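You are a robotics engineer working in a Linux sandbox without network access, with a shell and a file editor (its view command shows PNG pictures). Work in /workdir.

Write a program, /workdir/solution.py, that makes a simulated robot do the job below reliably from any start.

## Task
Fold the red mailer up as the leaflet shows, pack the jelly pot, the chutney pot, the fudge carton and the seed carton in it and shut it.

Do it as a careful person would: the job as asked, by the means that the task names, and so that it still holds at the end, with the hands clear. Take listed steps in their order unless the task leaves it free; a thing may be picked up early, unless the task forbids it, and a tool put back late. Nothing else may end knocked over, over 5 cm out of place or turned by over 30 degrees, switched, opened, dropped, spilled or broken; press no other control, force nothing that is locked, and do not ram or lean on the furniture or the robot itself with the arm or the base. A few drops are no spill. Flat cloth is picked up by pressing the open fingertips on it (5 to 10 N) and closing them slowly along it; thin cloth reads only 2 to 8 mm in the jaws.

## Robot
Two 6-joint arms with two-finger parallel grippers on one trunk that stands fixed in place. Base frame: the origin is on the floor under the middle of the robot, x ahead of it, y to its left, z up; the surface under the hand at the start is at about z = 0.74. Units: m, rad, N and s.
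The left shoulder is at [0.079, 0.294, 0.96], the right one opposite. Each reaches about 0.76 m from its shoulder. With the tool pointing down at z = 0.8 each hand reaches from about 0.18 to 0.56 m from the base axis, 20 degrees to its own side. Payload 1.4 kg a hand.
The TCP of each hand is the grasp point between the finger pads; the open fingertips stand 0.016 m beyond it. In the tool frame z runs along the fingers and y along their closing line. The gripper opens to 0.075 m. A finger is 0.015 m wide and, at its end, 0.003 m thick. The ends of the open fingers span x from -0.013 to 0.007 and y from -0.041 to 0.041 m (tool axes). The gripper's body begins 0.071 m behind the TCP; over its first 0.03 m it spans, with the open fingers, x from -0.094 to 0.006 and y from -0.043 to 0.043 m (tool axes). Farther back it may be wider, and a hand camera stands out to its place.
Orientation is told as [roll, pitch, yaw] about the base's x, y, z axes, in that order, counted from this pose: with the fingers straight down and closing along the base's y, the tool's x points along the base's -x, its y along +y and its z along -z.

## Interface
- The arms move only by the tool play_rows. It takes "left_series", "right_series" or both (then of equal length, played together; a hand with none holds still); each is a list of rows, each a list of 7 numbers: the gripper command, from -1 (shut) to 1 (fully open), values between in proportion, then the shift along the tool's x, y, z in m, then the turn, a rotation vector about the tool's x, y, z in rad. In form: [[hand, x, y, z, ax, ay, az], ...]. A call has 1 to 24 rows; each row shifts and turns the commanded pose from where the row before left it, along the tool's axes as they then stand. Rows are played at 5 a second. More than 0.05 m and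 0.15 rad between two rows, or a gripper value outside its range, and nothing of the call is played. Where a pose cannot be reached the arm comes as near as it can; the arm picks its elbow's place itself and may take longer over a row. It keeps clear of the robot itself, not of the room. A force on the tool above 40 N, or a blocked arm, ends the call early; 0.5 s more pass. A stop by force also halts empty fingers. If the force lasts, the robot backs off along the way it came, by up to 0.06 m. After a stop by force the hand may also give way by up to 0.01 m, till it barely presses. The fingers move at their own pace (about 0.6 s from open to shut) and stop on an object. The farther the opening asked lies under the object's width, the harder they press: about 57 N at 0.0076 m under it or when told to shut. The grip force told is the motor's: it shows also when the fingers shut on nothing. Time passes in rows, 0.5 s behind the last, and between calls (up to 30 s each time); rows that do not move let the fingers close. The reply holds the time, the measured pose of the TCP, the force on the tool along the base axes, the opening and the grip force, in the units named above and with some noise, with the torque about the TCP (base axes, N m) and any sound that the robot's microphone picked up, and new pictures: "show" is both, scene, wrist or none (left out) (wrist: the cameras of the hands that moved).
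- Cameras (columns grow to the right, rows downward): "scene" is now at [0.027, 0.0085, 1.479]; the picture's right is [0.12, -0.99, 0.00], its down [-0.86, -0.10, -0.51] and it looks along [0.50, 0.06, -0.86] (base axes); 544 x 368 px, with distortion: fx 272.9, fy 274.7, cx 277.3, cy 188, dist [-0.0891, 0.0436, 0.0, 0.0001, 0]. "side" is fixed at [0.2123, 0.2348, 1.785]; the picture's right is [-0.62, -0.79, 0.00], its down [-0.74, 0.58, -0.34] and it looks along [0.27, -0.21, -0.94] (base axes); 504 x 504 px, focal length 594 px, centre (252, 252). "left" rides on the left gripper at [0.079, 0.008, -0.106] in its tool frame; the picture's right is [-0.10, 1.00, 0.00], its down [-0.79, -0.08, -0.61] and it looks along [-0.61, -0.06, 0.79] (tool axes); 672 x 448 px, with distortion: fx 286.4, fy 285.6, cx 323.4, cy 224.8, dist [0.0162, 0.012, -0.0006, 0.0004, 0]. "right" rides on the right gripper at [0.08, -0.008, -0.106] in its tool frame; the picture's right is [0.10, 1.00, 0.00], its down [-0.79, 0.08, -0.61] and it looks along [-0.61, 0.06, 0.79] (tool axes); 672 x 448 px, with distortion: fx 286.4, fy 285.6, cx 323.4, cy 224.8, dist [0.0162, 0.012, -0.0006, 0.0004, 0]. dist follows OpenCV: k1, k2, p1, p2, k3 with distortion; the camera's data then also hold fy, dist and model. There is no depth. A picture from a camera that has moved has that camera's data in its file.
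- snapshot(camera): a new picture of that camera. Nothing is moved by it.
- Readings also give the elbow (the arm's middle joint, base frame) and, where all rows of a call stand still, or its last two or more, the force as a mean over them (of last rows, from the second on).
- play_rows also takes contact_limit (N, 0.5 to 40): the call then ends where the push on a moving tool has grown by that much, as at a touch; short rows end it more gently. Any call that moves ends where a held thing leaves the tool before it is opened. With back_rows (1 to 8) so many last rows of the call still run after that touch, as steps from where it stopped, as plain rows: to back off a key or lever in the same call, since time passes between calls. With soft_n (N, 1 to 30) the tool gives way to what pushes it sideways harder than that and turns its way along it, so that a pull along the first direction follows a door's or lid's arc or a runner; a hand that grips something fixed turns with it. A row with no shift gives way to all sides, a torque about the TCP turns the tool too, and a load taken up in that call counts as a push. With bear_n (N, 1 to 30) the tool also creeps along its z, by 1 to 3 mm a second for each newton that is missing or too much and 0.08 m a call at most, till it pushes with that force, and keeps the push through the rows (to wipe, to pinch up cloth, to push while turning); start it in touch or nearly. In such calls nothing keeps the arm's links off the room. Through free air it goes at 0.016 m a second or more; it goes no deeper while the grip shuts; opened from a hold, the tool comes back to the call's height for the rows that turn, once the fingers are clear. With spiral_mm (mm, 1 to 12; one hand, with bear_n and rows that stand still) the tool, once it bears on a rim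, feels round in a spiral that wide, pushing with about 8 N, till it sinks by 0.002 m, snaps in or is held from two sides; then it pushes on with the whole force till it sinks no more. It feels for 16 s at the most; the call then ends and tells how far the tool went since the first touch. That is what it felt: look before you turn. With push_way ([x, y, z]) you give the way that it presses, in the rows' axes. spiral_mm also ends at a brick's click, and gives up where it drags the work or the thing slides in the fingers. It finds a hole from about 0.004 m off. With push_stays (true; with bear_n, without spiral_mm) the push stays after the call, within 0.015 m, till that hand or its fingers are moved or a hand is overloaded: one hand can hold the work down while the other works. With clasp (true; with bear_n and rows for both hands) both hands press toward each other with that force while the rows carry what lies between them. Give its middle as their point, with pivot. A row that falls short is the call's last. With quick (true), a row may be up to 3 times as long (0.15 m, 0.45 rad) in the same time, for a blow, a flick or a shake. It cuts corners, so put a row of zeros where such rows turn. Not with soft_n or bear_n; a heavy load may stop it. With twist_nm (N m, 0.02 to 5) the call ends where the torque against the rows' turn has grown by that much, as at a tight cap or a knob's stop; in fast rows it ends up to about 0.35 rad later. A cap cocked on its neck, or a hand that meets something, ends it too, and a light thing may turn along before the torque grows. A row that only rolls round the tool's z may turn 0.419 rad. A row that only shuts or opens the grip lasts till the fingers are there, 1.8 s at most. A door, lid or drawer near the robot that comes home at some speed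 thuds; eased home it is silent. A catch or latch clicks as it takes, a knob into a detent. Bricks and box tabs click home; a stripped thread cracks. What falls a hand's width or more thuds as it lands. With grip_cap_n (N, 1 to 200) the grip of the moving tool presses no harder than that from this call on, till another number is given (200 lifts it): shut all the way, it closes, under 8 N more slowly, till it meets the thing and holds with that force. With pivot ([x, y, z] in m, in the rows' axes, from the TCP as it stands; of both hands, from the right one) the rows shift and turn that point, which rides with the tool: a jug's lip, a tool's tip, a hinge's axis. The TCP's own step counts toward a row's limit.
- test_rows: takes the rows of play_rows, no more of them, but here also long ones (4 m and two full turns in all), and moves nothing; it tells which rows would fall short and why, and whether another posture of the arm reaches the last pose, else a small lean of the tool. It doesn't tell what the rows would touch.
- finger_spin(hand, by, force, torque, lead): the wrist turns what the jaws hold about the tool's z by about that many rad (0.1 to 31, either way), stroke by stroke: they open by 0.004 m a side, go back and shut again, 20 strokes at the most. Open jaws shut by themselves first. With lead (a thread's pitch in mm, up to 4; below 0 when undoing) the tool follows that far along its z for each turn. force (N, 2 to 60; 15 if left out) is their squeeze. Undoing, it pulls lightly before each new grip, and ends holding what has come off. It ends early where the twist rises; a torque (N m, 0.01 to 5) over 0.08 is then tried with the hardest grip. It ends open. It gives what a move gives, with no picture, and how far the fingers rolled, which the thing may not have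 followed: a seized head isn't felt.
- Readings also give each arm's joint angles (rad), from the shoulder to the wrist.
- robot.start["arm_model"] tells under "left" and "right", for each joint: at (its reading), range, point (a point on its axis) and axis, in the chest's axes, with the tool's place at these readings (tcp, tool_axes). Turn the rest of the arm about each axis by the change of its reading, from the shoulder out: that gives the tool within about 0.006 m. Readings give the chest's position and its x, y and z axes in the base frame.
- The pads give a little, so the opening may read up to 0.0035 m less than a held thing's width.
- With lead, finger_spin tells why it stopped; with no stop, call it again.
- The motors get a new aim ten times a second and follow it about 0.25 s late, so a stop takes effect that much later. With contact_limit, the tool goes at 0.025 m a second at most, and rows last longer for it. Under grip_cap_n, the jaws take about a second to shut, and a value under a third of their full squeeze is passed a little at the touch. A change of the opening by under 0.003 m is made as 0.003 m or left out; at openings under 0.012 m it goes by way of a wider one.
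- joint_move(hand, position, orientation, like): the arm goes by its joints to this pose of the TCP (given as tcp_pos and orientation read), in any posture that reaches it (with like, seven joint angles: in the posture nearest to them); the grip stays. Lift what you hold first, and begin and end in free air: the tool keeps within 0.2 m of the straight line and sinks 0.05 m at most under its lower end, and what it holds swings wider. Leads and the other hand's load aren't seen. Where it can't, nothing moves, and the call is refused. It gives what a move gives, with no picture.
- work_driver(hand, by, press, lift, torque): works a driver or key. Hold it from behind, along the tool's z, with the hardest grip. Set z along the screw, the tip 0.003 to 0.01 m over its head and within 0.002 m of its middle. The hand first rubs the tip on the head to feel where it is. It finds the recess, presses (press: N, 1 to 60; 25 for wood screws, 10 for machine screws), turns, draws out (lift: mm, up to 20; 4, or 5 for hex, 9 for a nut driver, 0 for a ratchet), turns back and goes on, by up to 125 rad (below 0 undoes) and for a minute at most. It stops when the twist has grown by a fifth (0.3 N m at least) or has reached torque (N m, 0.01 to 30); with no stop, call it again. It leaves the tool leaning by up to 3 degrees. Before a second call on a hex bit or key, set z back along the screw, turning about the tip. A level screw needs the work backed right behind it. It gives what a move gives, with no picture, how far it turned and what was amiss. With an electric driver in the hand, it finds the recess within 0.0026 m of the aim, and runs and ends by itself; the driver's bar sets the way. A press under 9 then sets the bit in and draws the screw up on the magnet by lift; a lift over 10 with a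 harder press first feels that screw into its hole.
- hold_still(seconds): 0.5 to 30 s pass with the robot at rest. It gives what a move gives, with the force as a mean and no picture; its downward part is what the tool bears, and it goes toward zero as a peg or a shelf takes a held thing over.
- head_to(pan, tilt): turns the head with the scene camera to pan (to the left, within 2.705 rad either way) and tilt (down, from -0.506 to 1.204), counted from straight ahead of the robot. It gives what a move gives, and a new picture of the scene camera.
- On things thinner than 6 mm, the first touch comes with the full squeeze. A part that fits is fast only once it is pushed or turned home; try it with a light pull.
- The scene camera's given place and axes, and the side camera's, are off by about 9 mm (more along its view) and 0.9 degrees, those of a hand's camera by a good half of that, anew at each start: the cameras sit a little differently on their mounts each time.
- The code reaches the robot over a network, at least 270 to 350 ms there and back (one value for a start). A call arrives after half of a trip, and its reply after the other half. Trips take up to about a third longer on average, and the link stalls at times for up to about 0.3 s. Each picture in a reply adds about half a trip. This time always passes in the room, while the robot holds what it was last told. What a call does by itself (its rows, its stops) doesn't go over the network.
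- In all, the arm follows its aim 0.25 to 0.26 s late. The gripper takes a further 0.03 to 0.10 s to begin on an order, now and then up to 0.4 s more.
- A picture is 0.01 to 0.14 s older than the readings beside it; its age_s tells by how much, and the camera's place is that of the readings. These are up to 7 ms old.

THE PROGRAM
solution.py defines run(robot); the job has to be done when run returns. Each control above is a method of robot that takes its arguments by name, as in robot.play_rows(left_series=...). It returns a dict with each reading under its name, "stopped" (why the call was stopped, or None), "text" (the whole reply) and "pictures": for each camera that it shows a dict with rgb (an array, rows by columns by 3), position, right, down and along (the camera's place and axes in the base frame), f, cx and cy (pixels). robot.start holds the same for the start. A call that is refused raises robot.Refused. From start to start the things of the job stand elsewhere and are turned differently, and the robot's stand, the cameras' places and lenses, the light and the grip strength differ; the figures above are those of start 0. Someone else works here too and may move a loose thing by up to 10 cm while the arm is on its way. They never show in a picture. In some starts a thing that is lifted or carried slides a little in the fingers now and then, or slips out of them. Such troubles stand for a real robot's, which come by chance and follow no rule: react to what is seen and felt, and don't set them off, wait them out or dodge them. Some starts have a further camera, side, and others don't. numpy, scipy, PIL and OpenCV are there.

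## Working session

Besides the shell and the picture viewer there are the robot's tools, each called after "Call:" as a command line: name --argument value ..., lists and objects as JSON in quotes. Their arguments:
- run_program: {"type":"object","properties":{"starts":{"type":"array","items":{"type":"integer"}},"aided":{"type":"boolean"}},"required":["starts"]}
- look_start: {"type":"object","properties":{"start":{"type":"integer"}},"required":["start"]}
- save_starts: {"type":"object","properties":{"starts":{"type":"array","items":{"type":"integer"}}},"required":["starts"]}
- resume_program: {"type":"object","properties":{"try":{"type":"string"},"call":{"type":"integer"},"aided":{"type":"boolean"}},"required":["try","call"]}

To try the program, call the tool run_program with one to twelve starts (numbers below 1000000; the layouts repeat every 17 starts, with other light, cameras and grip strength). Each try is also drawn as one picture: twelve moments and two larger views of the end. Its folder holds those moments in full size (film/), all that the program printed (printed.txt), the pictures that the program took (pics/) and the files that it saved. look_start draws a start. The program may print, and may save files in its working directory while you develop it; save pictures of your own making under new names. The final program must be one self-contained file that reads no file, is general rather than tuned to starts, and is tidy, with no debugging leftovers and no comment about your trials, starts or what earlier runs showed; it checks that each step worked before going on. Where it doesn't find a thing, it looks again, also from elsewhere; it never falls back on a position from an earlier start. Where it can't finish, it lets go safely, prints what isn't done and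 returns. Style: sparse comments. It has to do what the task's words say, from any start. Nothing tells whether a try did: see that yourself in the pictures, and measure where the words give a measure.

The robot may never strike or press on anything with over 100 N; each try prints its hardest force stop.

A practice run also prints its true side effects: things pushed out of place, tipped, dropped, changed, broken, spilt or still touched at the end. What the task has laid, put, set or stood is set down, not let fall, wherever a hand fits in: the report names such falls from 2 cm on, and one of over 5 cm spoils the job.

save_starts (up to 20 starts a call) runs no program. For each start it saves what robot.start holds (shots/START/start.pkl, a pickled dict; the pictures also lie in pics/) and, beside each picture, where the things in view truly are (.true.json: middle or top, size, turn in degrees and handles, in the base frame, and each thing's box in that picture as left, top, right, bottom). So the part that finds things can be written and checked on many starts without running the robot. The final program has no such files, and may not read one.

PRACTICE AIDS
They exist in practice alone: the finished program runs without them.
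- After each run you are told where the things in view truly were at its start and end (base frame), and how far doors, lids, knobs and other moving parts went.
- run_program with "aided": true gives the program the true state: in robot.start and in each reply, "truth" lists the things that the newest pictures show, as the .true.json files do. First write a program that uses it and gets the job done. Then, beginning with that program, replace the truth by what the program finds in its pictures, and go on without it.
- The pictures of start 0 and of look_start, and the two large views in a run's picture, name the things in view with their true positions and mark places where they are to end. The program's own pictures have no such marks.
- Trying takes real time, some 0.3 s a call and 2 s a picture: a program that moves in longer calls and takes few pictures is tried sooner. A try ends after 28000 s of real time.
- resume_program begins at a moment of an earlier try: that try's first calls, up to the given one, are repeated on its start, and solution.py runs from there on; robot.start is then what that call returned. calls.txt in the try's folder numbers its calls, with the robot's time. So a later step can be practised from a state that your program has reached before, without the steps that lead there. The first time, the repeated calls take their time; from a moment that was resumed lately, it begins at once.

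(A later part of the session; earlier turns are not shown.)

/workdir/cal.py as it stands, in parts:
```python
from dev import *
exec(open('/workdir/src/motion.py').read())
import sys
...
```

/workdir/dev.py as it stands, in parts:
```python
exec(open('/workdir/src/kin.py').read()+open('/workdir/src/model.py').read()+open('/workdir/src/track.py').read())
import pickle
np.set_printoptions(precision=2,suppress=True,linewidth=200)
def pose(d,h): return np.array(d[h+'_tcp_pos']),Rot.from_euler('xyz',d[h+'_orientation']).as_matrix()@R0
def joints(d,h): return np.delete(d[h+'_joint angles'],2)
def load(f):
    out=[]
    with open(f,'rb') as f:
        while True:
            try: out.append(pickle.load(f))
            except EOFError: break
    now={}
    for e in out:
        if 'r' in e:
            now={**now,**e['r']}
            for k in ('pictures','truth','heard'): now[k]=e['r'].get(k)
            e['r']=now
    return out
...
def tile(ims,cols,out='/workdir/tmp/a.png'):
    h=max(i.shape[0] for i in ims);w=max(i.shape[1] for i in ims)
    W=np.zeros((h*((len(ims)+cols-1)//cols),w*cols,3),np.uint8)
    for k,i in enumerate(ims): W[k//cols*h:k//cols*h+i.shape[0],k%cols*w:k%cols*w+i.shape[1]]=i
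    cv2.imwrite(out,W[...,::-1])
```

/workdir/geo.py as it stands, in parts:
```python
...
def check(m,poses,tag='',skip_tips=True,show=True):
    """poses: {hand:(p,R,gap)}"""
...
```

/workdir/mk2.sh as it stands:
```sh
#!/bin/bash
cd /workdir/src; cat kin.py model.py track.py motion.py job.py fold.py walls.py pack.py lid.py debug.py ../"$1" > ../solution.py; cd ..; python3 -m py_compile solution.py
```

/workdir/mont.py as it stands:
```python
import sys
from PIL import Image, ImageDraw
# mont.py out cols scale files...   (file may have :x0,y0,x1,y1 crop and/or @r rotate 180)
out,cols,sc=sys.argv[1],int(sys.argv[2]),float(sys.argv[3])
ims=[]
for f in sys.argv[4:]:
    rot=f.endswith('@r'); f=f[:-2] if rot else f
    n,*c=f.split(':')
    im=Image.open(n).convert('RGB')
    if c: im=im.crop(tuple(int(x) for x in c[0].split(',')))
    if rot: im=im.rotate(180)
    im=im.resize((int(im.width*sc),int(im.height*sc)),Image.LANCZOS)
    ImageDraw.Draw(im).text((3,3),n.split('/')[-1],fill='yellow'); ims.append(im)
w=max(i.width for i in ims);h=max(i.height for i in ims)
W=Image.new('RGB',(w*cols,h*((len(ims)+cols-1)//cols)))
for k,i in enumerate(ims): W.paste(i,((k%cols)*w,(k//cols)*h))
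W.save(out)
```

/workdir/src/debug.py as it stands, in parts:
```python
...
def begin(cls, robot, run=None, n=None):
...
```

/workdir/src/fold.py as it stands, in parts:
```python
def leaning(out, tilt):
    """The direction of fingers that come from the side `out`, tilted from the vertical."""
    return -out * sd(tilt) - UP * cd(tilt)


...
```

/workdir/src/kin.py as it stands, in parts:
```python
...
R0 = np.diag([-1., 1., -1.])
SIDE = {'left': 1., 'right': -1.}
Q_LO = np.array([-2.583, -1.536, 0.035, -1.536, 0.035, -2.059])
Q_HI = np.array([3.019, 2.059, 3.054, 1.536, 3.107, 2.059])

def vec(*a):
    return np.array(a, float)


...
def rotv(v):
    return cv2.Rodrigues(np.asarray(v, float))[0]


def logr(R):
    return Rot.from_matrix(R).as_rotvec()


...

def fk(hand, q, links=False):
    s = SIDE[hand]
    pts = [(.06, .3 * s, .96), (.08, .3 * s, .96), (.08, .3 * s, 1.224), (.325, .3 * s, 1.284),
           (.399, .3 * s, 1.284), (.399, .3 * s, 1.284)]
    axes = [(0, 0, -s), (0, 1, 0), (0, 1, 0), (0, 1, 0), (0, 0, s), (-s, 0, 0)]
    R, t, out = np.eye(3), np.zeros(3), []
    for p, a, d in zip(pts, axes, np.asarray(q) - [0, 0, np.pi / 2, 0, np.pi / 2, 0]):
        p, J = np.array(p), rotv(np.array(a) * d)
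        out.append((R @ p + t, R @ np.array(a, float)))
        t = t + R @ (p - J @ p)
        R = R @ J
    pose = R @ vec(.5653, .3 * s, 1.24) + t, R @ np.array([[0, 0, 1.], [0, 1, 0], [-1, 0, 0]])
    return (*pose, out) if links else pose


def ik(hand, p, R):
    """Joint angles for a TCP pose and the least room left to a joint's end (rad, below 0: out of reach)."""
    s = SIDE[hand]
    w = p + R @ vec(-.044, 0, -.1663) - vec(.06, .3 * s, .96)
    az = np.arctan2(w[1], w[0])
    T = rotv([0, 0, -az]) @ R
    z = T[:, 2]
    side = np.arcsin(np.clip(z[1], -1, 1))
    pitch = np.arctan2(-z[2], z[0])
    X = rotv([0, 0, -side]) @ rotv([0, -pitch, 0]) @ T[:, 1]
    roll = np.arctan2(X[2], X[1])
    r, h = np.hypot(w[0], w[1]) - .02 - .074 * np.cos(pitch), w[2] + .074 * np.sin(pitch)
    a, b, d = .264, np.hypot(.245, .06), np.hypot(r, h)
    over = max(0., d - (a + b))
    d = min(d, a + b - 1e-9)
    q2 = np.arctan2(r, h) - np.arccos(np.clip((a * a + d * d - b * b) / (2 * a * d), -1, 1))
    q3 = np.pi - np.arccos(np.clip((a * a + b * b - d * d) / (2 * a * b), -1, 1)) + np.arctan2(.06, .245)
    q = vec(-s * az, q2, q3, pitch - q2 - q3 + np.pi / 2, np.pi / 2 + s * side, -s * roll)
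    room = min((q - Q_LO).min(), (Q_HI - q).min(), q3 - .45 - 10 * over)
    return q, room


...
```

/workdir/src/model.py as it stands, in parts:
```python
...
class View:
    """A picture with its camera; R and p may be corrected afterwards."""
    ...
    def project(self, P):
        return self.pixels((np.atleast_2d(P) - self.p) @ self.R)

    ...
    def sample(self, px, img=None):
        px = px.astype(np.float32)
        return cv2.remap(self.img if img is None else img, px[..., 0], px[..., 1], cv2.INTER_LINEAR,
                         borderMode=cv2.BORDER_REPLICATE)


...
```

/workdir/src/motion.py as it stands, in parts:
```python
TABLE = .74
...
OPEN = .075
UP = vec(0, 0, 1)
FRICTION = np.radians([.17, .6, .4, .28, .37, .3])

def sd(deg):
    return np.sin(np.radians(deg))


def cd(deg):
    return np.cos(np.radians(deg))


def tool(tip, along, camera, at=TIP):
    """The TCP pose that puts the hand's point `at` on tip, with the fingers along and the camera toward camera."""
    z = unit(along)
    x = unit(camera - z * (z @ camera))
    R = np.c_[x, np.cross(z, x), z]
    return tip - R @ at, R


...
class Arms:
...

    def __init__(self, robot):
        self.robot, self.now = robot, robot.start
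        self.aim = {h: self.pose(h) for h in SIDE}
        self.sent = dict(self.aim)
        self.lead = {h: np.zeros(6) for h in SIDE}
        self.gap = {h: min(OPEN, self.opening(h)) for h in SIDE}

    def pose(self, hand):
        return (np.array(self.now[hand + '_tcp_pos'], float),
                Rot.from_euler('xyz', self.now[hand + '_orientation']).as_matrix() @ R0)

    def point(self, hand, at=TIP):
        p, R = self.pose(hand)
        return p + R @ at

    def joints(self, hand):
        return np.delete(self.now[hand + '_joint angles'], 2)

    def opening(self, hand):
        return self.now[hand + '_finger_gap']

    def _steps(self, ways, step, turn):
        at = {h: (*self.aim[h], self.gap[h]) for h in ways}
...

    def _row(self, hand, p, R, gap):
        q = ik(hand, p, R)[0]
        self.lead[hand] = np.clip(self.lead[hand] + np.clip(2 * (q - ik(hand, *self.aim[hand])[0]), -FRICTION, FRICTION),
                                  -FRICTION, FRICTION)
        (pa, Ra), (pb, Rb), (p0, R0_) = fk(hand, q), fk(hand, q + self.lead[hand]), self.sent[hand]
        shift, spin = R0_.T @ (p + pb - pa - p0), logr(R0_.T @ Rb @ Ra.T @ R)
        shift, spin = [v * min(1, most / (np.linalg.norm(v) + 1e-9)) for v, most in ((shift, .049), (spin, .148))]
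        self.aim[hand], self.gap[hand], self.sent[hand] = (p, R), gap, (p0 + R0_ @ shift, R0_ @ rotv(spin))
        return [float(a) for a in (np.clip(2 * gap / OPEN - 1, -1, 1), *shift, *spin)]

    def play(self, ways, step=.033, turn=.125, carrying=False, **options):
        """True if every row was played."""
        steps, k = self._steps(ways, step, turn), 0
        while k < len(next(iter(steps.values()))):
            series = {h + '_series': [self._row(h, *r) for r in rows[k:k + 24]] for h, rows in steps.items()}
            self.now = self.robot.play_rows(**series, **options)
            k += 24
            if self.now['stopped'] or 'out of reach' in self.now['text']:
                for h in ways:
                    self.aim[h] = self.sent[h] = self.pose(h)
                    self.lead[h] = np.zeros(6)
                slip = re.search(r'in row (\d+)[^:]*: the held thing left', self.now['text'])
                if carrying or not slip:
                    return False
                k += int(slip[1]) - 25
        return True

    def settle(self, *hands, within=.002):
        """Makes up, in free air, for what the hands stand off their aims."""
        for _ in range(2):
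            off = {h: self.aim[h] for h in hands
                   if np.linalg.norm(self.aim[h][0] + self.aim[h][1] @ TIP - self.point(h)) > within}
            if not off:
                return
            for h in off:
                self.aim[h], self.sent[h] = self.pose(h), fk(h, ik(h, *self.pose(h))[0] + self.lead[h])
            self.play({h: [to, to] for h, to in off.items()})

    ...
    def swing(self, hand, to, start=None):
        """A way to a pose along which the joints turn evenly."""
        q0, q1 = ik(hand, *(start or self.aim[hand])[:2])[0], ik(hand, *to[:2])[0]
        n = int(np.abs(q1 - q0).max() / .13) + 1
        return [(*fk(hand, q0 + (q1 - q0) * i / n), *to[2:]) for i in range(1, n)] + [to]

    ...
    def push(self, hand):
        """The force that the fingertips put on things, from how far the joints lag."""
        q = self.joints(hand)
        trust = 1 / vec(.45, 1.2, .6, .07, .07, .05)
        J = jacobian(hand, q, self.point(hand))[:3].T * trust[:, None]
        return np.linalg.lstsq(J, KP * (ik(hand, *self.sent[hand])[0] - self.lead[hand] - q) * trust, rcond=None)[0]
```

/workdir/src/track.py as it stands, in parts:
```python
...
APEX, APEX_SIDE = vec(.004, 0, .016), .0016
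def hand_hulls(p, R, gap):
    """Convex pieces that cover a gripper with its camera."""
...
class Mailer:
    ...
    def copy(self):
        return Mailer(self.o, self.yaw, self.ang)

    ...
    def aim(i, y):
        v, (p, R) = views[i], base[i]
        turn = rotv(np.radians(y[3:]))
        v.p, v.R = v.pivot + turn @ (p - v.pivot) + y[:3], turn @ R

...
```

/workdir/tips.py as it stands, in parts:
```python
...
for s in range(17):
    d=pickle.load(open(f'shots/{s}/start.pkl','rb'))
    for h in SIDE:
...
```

```bash
cd /workdir
cat tmp/lay.py | head -30; python3 - <<'E'
import json,glob,numpy as np
for s in range(17):
    T={}
    for f in glob.glob(f'/workdir/shots/{s}/pics/*.true.json'):
        for t in json.load(open(f))['things']: T[t['name']]=t
    print(s,' '.join(f"{k[:4]}({t['centre'][0]:.2f},{t['centre'][1]:.2f},{t['yaw']:.0f})" for k,t in sorted(T.items()) if 'centre' in t and not k.startswith('red mailer ')))
E
python3 mont.py tmp/a.png 3 1 shots/{0,2,4,5,7,10,12,13,16}/pics/000_scene.png
```

```text
import json,glob,numpy as np
for s in range(17):
    T={}
    for f in glob.glob(f'shots/{s}/pics/*.true.json'):
        d=json.load(open(f))
        for t in (d if isinstance(d,list) else d['things']): T[t['name']]=t
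    m=T['red mailer']; o=f"{s:2d} M({m['centre'][0]:.3f},{m['centre'][1]:.3f},{m['yaw']:.0f}) "
    for n in ('jelly pot','chutney pot','fudge carton','seed carton'):
        t=T.get(n)
        o+= f"{n[0]}({t['centre'][0]:.2f},{t['centre'][1]:.2f}) " if t else n[0]+'? '
    print(o,[k for k in T if not k.startswith('red mailer') and k.split()[-1] not in('pot','carton')], 'side' if glob.glob(f'shots/{s}/pics/*side.png') else '')
    if s==0:
        for k,t in T.items():
            if 'handles' in t: print('   ',k,t['handles'])
0 chut(0.38,0.31,141) fudg(0.55,-0.22,-166) jell(0.57,0.36,-75) red (0.46,0.01,86) seed(0.34,-0.29,-130)
1 chut(0.58,0.35,109) fudg(0.35,-0.21,-67) jell(0.34,0.40,21) red (0.37,0.10,-82) seed(0.47,-0.27,-97)
2 chut(0.45,0.34,159) fudg(0.35,-0.30,103) jell(0.42,0.46,-19) red (0.42,0.09,-121) seed(0.46,-0.35,33)
3 chut(0.33,0.26,80) fudg(0.35,-0.33,-131) jell(0.23,0.24,-139) red (0.35,-0.07,8) seed(0.44,-0.34,-140)
4 chut(0.50,0.37,-58) fudg(0.69,-0.19,161) jell(0.39,0.51,-126) red (0.49,0.06,-40) seed(0.46,-0.27,65)
5 chut(0.45,0.26,133) fudg(0.63,-0.51,178) jell(0.49,0.14,25) red (0.46,-0.15,-68) seed(0.49,-0.48,171)
6 chut(0.57,0.20,-62) fudg(0.55,-0.36,-146) jell(0.27,0.43,10) red (0.37,-0.03,-16) seed(0.36,-0.23,65)
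7 chut(0.31,0.33,78) fudg(0.57,-0.34,98) jell(0.42,0.34,16) red (0.45,0.08,-34) seed(0.51,-0.14,-3)
8 chut(0.32,0.50,95) fudg(0.32,-0.26,-34) jell(0.36,0.29,-144) red (0.42,0.07,-48) seed(0.50,-0.32,-112)
9 chut(0.54,0.39,62) fudg(0.33,-0.47,87) jell(0.33,0.33,-15) red (0.38,-0.11,-80) seed(0.40,-0.54,-38)
10 chut(0.60,0.24,-125) fudg(0.55,-0.20,-102) jell(0.41,0.42,8) red (0.44,-0.01,50) seed(0.40,-0.37,85)
11 chut(0.57,0.26,-123) fudg(0.34,-0.20,40) jell(0.25,0.30,-34) red (0.34,0.11,-88) seed(0.30,-0.30,-172)
12 chut(0.32,0.48,-28) fudg(0.29,-0.17,-124) jell(0.34,0.57,47) red (0.32,0.12,-105) seed(0.41,-0.14,-97)
13 chut(0.61,0.27,-154) fudg(0.44,-0.52,-129) jell(0.38,0.13,4) red (0.44,-0.12,-133) seed(0.51,-0.42,116)
14 chut(0.26,0.37,62) fudg(0.23,-0.22,9) jell(0.49,0.52,-53) red (0.34,0.01,-85) seed(0.52,-0.24,57)
15 chut(0.31,0.29,-172) fudg(0.37,-0.45,143) jell(0.57,0.28,-89) red (0.39,-0.04,-124) seed(0.37,-0.29,-180)
16 chut(0.38,0.45,-66) fudg(0.27,-0.36,88) jell(0.24,0.37,-172) red (0.30,-0.00,-103) seed(0.38,-0.27,69)
```

View /workdir/tmp/a.png

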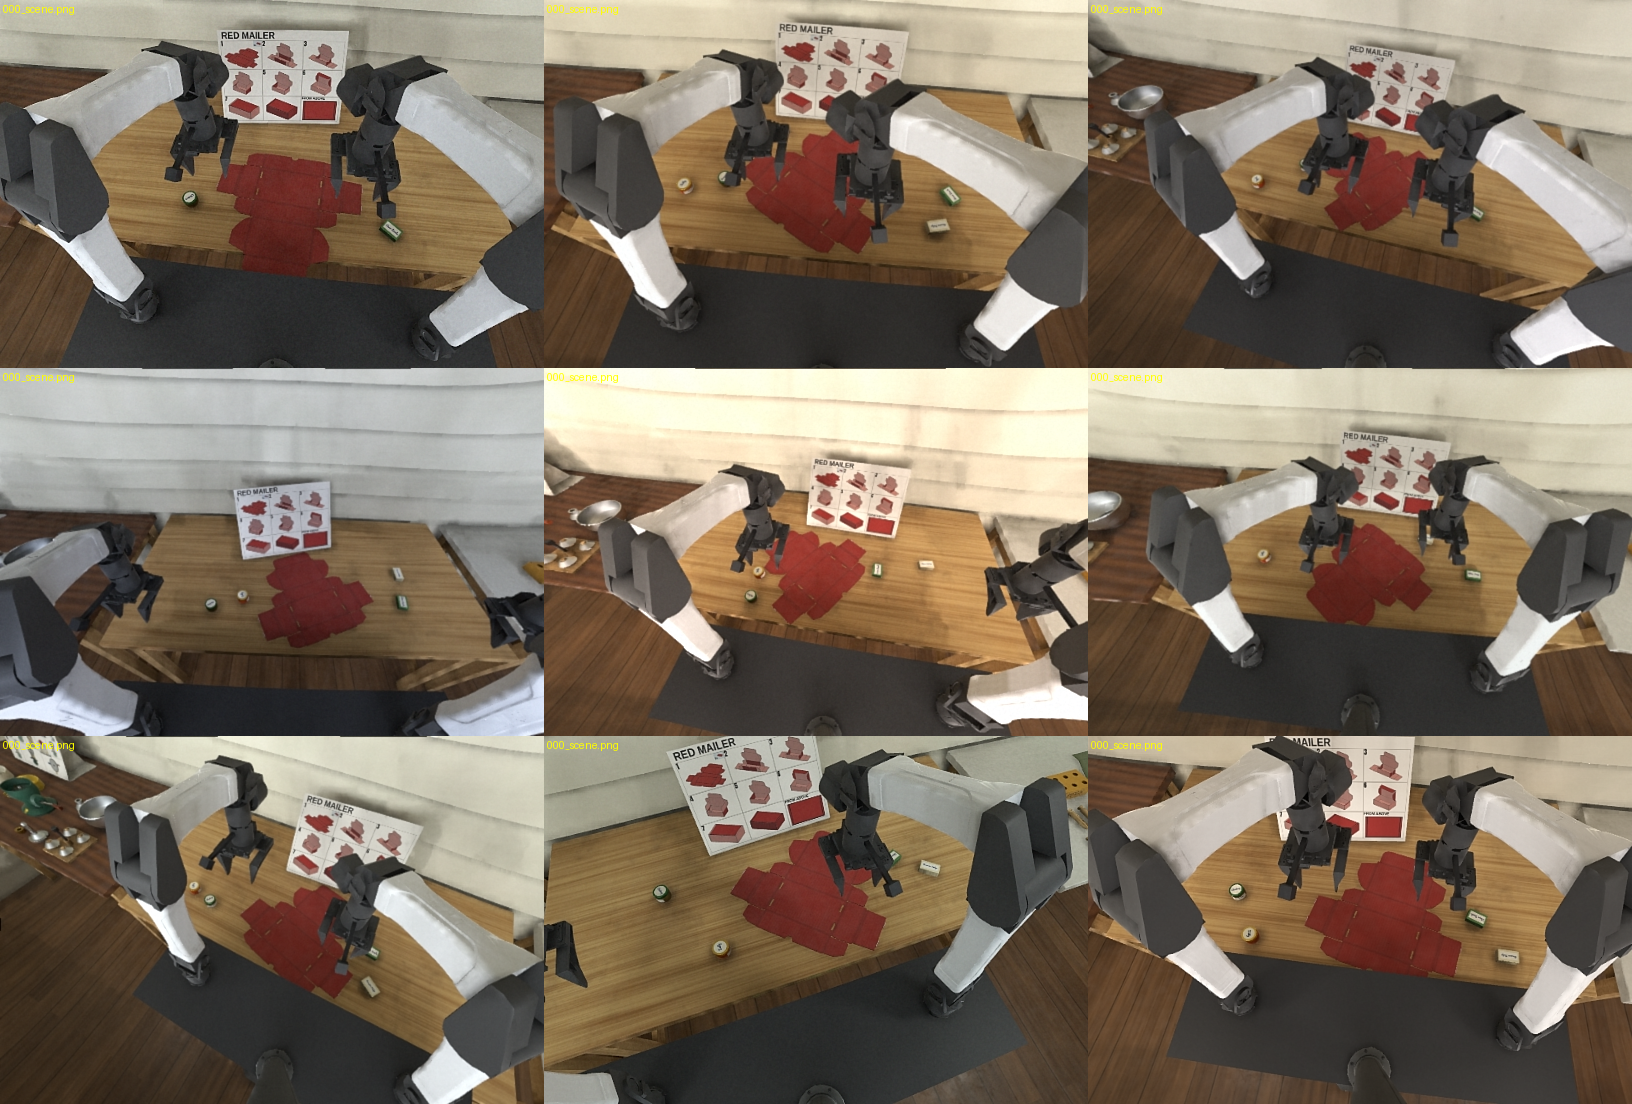

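Call:
save_starts --starts '[100,101,102,103,104,105,106,107,108,109,110,111,112,113,114,115,116,54321,777777,912345]'

```text
shots/100: start.pkl, pics/000_scene.true.json, pics/000_right.true.json, pics/000_left.true.json, pics/000_side.true.json
shots/101: start.pkl, pics/000_scene.true.json, pics/000_right.true.json, pics/000_left.true.json, pics/000_side.true.json
shots/102: start.pkl, pics/000_scene.true.json, pics/000_right.true.json, pics/000_left.true.json, pics/000_side.true.json
shots/103: start.pkl, pics/000_scene.true.json, pics/000_right.true.json, pics/000_left.true.json, pics/000_side.true.json
shots/104: start.pkl, pics/000_scene.true.json, pics/000_right.true.json, pics/000_left.true.json, pics/000_side.true.json
shots/105: start.pkl, pics/000_scene.true.json, pics/000_right.true.json, pics/000_left.true.json, pics/000_side.true.json
shots/106: start.pkl, pics/000_scene.true.json, pics/000_right.true.json, pics/000_left.true.json, pics/000_side.true.json
shots/107: start.pkl, pics/000_scene.true.json, pics/000_right.true.json, pics/000_left.true.json, pics/000_side.true.json
shots/108: start.pkl, pics/000_scene.true.json, pics/000_right.true.json, pics/000_left.true.json, pics/000_side.true.json
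shots/109: start.pkl, pics/000_scene.true.json, pics/000_right.true.json, pics/000_left.true.json, pics/000_side.true.json
shots/110: start.pkl, pics/000_scene.true.json, pics/000_right.true.json, pics/000_left.true.json, pics/000_side.true.json
shots/111: start.pkl, pics/000_scene.true.json, pics/000_right.true.json, pics/000_left.true.json, pics/000_side.true.json
shots/112: start.pkl, pics/000_scene.true.json, pics/000_right.true.json, pics/000_left.true.json, pics/000_side.true.json
shots/113: start.pkl, pics/000_scene.true.json, pics/000_right.true.json, pics/000_left.true.json, pics/000_side.true.json
shots/114: start.pkl, pics/000_scene.true.json, pics/000_right.true.json, pics/000_left.true.json, pics/000_side.true.json
shots/115: start.pkl, pics/000_scene.true.json, pics/000_right.true.json, pics/000_left.true.json, pics/000_side.true.json
shots/116: start.pkl, pics/000_scene.true.json, pics/000_right.true.json, pics/000_left.true.json, pics/000_side.true.json
shots/54321: start.pkl, pics/000_scene.true.json, pics/000_right.true.json, pics/000_left.true.json, pics/000_side.true.json
shots/777777: start.pkl, pics/000_scene.true.json, pics/000_right.true.json, pics/000_left.true.json, pics/000_side.true.json
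shots/912345: start.pkl, pics/000_scene.true.json, pics/000_right.true.json, pics/000_left.true.json, pics/000_side.true.json
```

```bash
cd /workdir && cat > tmp/top.py <<'E'
from dev import *
ims=[]
X,Y=np.meshgrid(np.arange(1.,.05,-.005),np.arange(.95,-.95,-.005),indexing='ij'); G=np.c_[X.ravel(),Y.ravel(),0*X.ravel()+.74]
for s in range(17):
    d=pickle.load(open(f'shots/{s}/start.pkl','rb')); v=View(d['pictures']['scene'])
    im=v.sample(v.project(G).reshape(*X.shape,2)).astype(np.uint8).copy()
    for x in (.2,.4,.6,.8): cv2.line(im,(0,int((1-x)/.005)),(380,int((1-x)/.005)),(0,255,255),1)
    for y in (-.6,0,.6): cv2.line(im,(int((.95-y)/.005),0),(int((.95-y)/.005),190),(0,255,255),1)
    cv2.putText(im,str(s),(3,14),0,.5,(255,255,0)); ims.append(im)
    print(s,*[np.round(d[h+'_tcp_pos'],2) for h in SIDE],*[np.round(d[h+'_orientation'],1) for h in SIDE],d['head pan, tilt'],round(v.f[0]),np.round(v.p,2))
tile(ims,4)
E
python3 tmp/top.py
```

```text
0 [0.34 0.2  0.98] [ 0.31 -0.13  1.  ] [ 0. -0. -0.] [0. 0. 0.] [0.115, 1.04] 273 [0.03 0.01 1.48]
1 [0.31 0.24 1.02] [ 0.32 -0.08  0.95] [-0.  0. -0.] [ 0. -0.  0.] [0.15, 1.035] 289 [0.03 0.01 1.48]
2 [0.35 0.18 0.95] [ 0.27 -0.05  0.98] [ 0. -0. -0.] [ 0. -0.  0.] [0.082, 1.03] 277 [0.03 0.01 1.48]
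3 [0.32 0.08 0.95] [ 0.35 -0.18  0.95] [-0. -0. -0.] [ 0. -0.  0.] [-0.01, 1.075] 258 [ 0.02 -0.    1.48]
4 [0.29 0.16 1.01] [ 0.27 -0.07  1.02] [ 0. -0. -0.] [ 0. -0.  0.] [0.237, 1.025] 240 [0.03 0.02 1.48]
5 [0.3  0.4  0.95] [ 0.25 -0.6   0.95] [0. 0. 0.] [-0.  0. -0.] [0.028, 0.834] 220 [0.04 0.   1.5 ]
6 [0.26 0.09 0.99] [ 0.36 -0.16  0.95] [ 0.  0. -0.] [ 0. -0.  0.] [0.168, 1.072] 275 [0.02 0.01 1.48]
7 [0.32 0.23 1.  ] [ 0.28 -0.43  0.97] [ 0. -0.  0.] [-0.  0. -0.] [0.192, 0.953] 214 [0.03 0.02 1.49]
8 [0.33 0.21 0.95] [ 0.26 -0.09  1.02] [ 0. -0.  0.] [0. 0. 0.] [0.239, 1.129] 286 [0.02 0.02 1.47]
9 [0.27 0.05 0.95] [ 0.31 -0.24  1.03] [-0.  0. -0.] [0. 0. 0.] [-0.147, 1.117] 294 [ 0.02 -0.01  1.47]
10 [0.31 0.13 0.95] [ 0.35 -0.17  0.95] [-0. -0. -0.] [0. 0. 0.] [0.093, 1.03] 221 [0.03 0.01 1.48]
11 [0.35 0.25 0.95] [ 0.27 -0.05  0.95] [ 0. -0.  0.] [0. 0. 0.] [0.141, 1.073] 248 [0.02 0.01 1.48]
12 [0.32 0.31 1.01] [ 0.27 -0.02  0.95] [-0. -0. -0.] [ 0. -0.  0.] [0.471, 1.079] 227 [0.02 0.03 1.48]
13 [0.3  0.4  0.95] [ 0.33 -0.22  0.95] [0. 0. 0.] [0. 0. 0.] [-0.339, 1.101] 298 [ 0.02 -0.02  1.47]
14 [0.31 0.24 1.02] [ 0.36 -0.47  0.95] [-0.  0.  0.] [-0. -0. -0.] [0.302, 1.03] 259 [0.02 0.02 1.48]
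15 [0.26 0.08 1.  ] [ 0.33 -0.22  0.95] [ 0.  0. -0.] [ 0. -0.  0.] [-0.07, 1.063] 278 [ 0.03 -0.    1.48]
16 [0.3  0.15 1.  ] [ 0.32 -0.1   0.95] [-0.  0.  0.] [ 0. -0.  0.] [0.108, 1.169] 277 [0.02 0.01 1.46]
```

View /workdir/tmp/a.png

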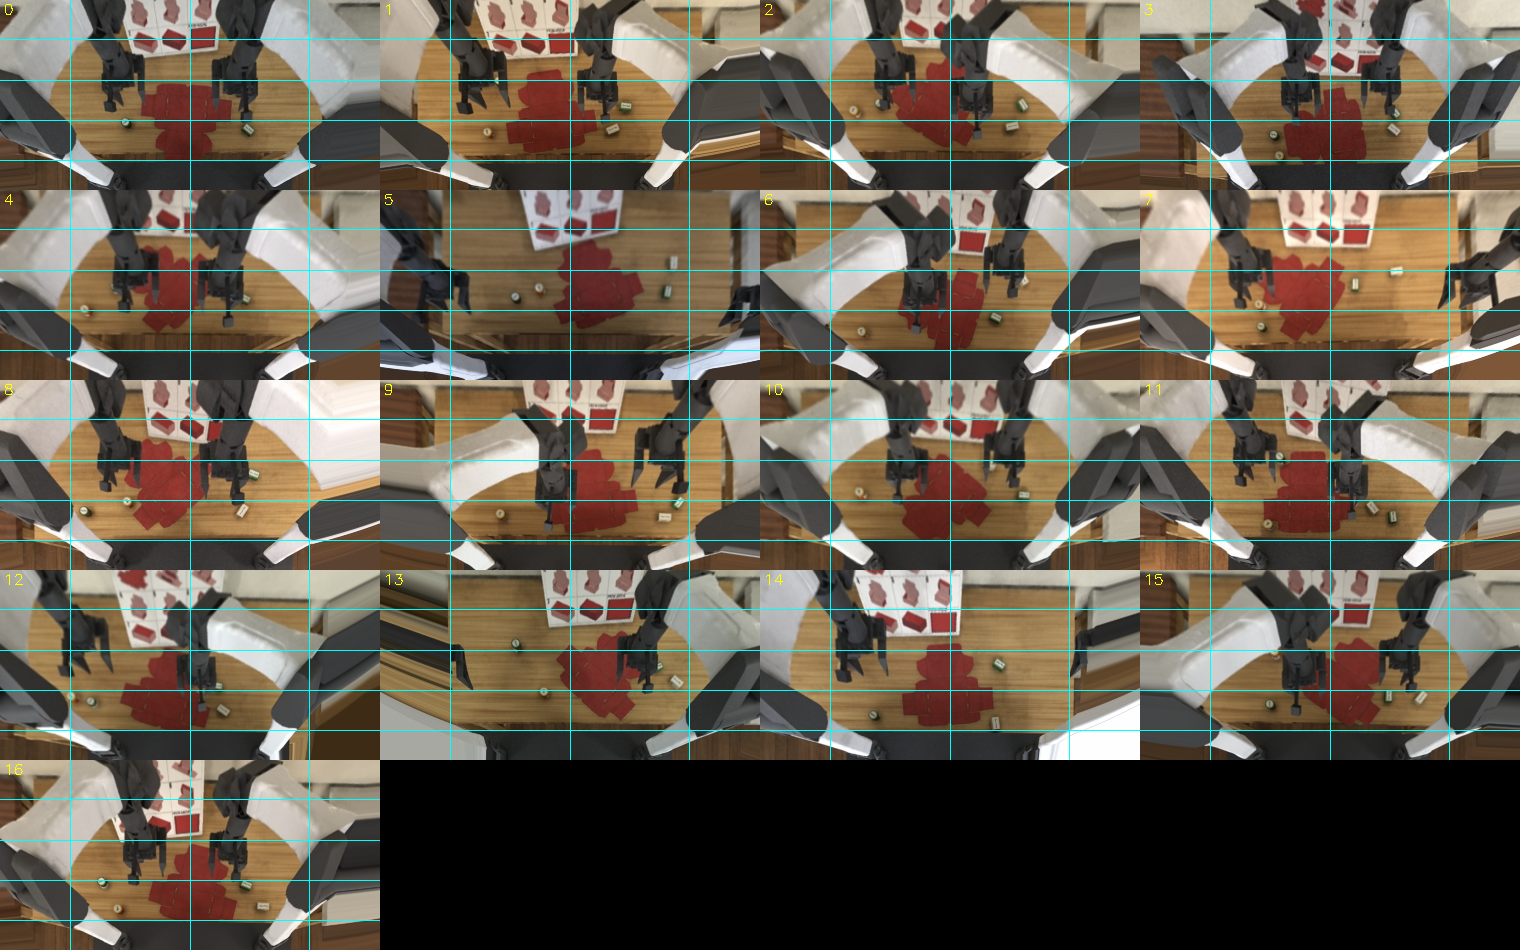

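```bash
cd /workdir && cp -r src src_v1 && python3 - <<'E'
s=open('src/kin.py').read()
s=s.replace("""def fk(hand, q, links=False):
    s = SIDE[hand]
""","""def fk(hand, q, links=False, zero=None):
    s, q = SIDE[hand], q + (ZERO[hand] if zero is None else zero)
""").replace("np.asarray(q) - [0, 0, np.pi / 2","q - [0, 0, np.pi / 2")
s=s.replace("def ik(hand, p, R):","def ik(hand, p, R, zero=None):")
s=s.replace("""np.pi / 2 + s * side, -s * roll)
    room = min((q - Q_LO).min(), (Q_HI - q).min(), q3 - .45 - 10 * over)""","""np.pi / 2 + s * side, -s * roll)
    q -= ZERO[hand] if zero is None else zero
    room = min((q - Q_LO).min(), (Q_HI - q).min(), q[2] - .45 - 10 * over)""")
s=s.replace("""

def vec(*a):""","""ZERO = {hand: np.zeros(6) for hand in SIDE}  # true joint angles less their readings; see Rig


def vec(*a):""")
open('src/kin.py','w').write(s)
s=open('src/motion.py').read()
s=s.replace("FRICTION = np.radians([.17, .6, .4, .28, .37, .3])","PLAY = np.radians([.18, .04, .03, .03, .05, .07])\nLEAD = np.radians([.17, .6, .4, .28, .37, .3]) + PLAY")
a=s.index('    def __init__(self, robot):'); b=s.index('    def point(')
s=s[:a]+'''    def __init__(self, robot):
        self.robot, self.now = robot, robot.start
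        self.aim, self.sent, self.lead = {}, {}, {}
        for hand in SIDE:
            self._anew(hand)
        self.gap = {h: min(OPEN, self.opening(h)) for h in SIDE}

    def _anew(self, hand):
        self.lead[hand] = np.zeros(6)
        self.aim[hand], self.sent[hand] = self.pose(hand), self.reading(hand)

    def reading(self, hand):
        return (np.array(self.now[hand + '_tcp_pos'], float),
                Rot.from_euler('xyz', self.now[hand + '_orientation']).as_matrix() @ R0)

    def joints(self, hand):
        return ik(hand, *self.reading(hand), zero=0)[0] - PLAY * self.lead[hand] / LEAD

    def pose(self, hand):
        return fk(hand, self.joints(hand))

'''+s[b:]
s=s.replace("""    def joints(self, hand):
        return np.delete(self.now[hand + '_joint angles'], 2)

""","")
a=s.index('    def _row('); b=s.index('    def play(')
s=s[:a]+'''    def _row(self, hand, p, R, gap):
        q = ik(hand, p, R)[0]
        self.lead[hand] = np.clip(self.lead[hand] + np.clip(2 * (q - ik(hand, *self.aim[hand])[0]), -LEAD, LEAD), -LEAD, LEAD)
        (p0, A), (p1, B) = self.sent[hand], fk(hand, q + self.lead[hand], zero=0)
        shift, spin = [v * min(1, most / (np.linalg.norm(v) + 1e-9)) for v, most in ((A.T @ (p1 - p0), .049), (logr(A.T @ B), .148))]
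        self.aim[hand], self.gap[hand], self.sent[hand] = (p, R), gap, (p0 + A @ shift, A @ rotv(spin))
        return [float(a) for a in (np.clip(2 * gap / OPEN - 1, -1, 1), *shift, *spin)]

'''+s[b:]
s=s.replace("""                    self.aim[h] = self.sent[h] = self.pose(h)
                    self.lead[h] = np.zeros(6)
""","""                    self._anew(h)
""")
s=s.replace("self.aim[h], self.sent[h] = self.pose(h), fk(h, ik(h, *self.pose(h))[0] + self.lead[h])","self.aim[h], self.sent[h] = self.pose(h), fk(h, self.joints(h) + self.lead[h], zero=0)")
s=s.replace("KP * (ik(hand, *self.sent[hand])[0] - self.lead[hand] - q)","KP * (ik(hand, *self.sent[hand], zero=0)[0] - self.lead[hand] - q)")
open('src/motion.py','w').write(s)
E
cat > tmp/cp.py <<'E'
from geo import *
# x, y, z, azimuth, tilt, camera heading (0 out, 90 back)
SURVEY=((.28,.45,.2,0,0,90),(.33,.17,.19,0,0,90),(.42,.2,.17,20,15,0),(.4,.2,.09,0,40,0),(.36,.15,.12,45,30,45),(.38,.13,.11,90,25,90),(.37,.16,.09,0,45,90),(.44,.14,.1,10,25,60),(.27,.2,.1,10,10,10))
def sp(h,x,y,z,az,tilt,cam):
    s=SIDE[h]; return tool(vec(x,s*y,TABLE+z),leaning(vec(-sd(az),s*cd(az),0),tilt),vec(-sd(cam),s*cd(cam),0))
m=Mailer((.4,0,.74),-90)
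prev=None
for r in SURVEY:
    ps={h:(*sp(h,*r),OPEN) for h in SIDE}
    check(m,ps,str(r)); q=ik('left',*ps['left'][:2])[0]; print('   ',np.degrees(q).round(), 'xmax',np.vstack(hand_hulls(*ps['left']))[:,0].max().round(2))
E
python3 tmp/cp.py
```

```text
(0.28, 0.45, 0.2, 0, 0, 90) | l room 0.31(J4) body 130 tab 272 fingA-innerL 289 | r room 0.31(J4) body 130 tab 272 fingB-innerR 289 | hh 522
    [-30.   7. 102.  70.  90. -30.] xmax 0.38
(0.33, 0.17, 0.19, 0, 0, 90) | l room 0.32(J4) body 133 tab 262 fingB-innerL 211 | r room 0.32(J4) body 133 tab 262 fingB-fearR 211 | hh 209
    [22. 15. 95. 70. 90. 22.] xmax 0.43
(0.42, 0.2, 0.17, 20, 15, 0) | l room 0.53(J4) body 193 tab 232 fingA-innerL 185 | r room 0.53(J4) body 193 tab 232 fingB-innerR 185 | hh 241
    [ 16.  17.  97.  58.  78. -74.] xmax 0.48
(0.4, 0.2, 0.09, 0, 40, 0) | l room 0.55(J6) body 174 tab 111 fingB-innerL 102 | r room 0.55(J6) body 174 tab 111 fingA-innerR 102 | hh 339
    [  3.  23. 112.  42.  50. -86.] xmax 0.47
(0.36, 0.15, 0.12, 45, 30, 45) | l room 0.78(J3) body 67 tab 168 fingB-innerL 135 | r room 0.78(J3) body 67 tab 168 fingB-fearR 135 | hh 136
    [ 23.   2. 130.  20.  79. -19.] xmax 0.44
(0.38, 0.13, 0.11, 90, 25, 90) | l room 0.99(J3) body 62 tab 171 fingA-base 126 | r room 0.99(J3) body 62 tab 171 fingA-innerR 126 | hh 129
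    [ 31.  13. 118.  27. 103.  29.] xmax 0.44
(0.37, 0.16, 0.09, 0, 45, 90) | l room 0.75(J5) body 105 tab 95 fingB-innerL 72 | r room 0.75(J5) body 105 tab 95 fingA-innerR 72 | hh 263
    [  2.  30. 111.  36.  45.   3.] xmax 0.47
(0.44, 0.14, 0.1, 10, 25, 60) | l room 0.76(J4) body 168 tab 141 fingB-innerL 102 | r room 0.76(J4) body 168 tab 141 fingA-innerR 102 | hh 153
    [ 14.  34.  90.  45.  67. -11.] xmax 0.55
(0.27, 0.2, 0.1, 10, 10, 10) | l room 0.70(J3) body 41 tab 170 fingB-innerL 124 | r room 0.70(J3) body 41 tab 170 fingA-innerR 124 | hh 208
    [ 28.  -2. 135.  41.  82. -52.] xmax 0.35
```

```bash
cd /workdir && cat > exp/c2.py <<'E'


SURVEY=((.28,.45,.2,0,0,90),(.33,.17,.19,0,0,90),(.42,.2,.17,20,15,0),(.4,.2,.09,0,40,0),(.36,.15,.12,45,30,45),(.38,.13,.11,90,25,90),(.37,.16,.09,0,45,90),(.44,.14,.1,10,25,60),(.27,.2,.1,10,10,10))
def sp(h,x,y,z,az,tilt,cam):
    s=SIDE[h]; return tool(vec(x,s*y,TABLE+z),leaning(vec(-sd(az),s*cd(az),0),tilt),vec(-sd(cam),s*cd(cam),0))
def run(robot):
    j = begin(Closing, robot); a = j.arms
    for k, r in enumerate(SURVEY):
        ways = {h: a.swing(h, (*sp(h, *r), OPEN)) for h in SIDE}
        n = max(map(len, ways.values()))
        a.play({h: w + [w[-1]] * (n + 2 - len(w)) for h, w in ways.items()}, show='wrist')
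        if k == 0: j.robot.head_to(pan=0, tilt=1.0); j.robot.snapshot(camera='side')
        if k in (1, 8): j.robot.snapshot(camera='scene')
E
./mk2.sh exp/c2.py
```

```text
(no output)
```

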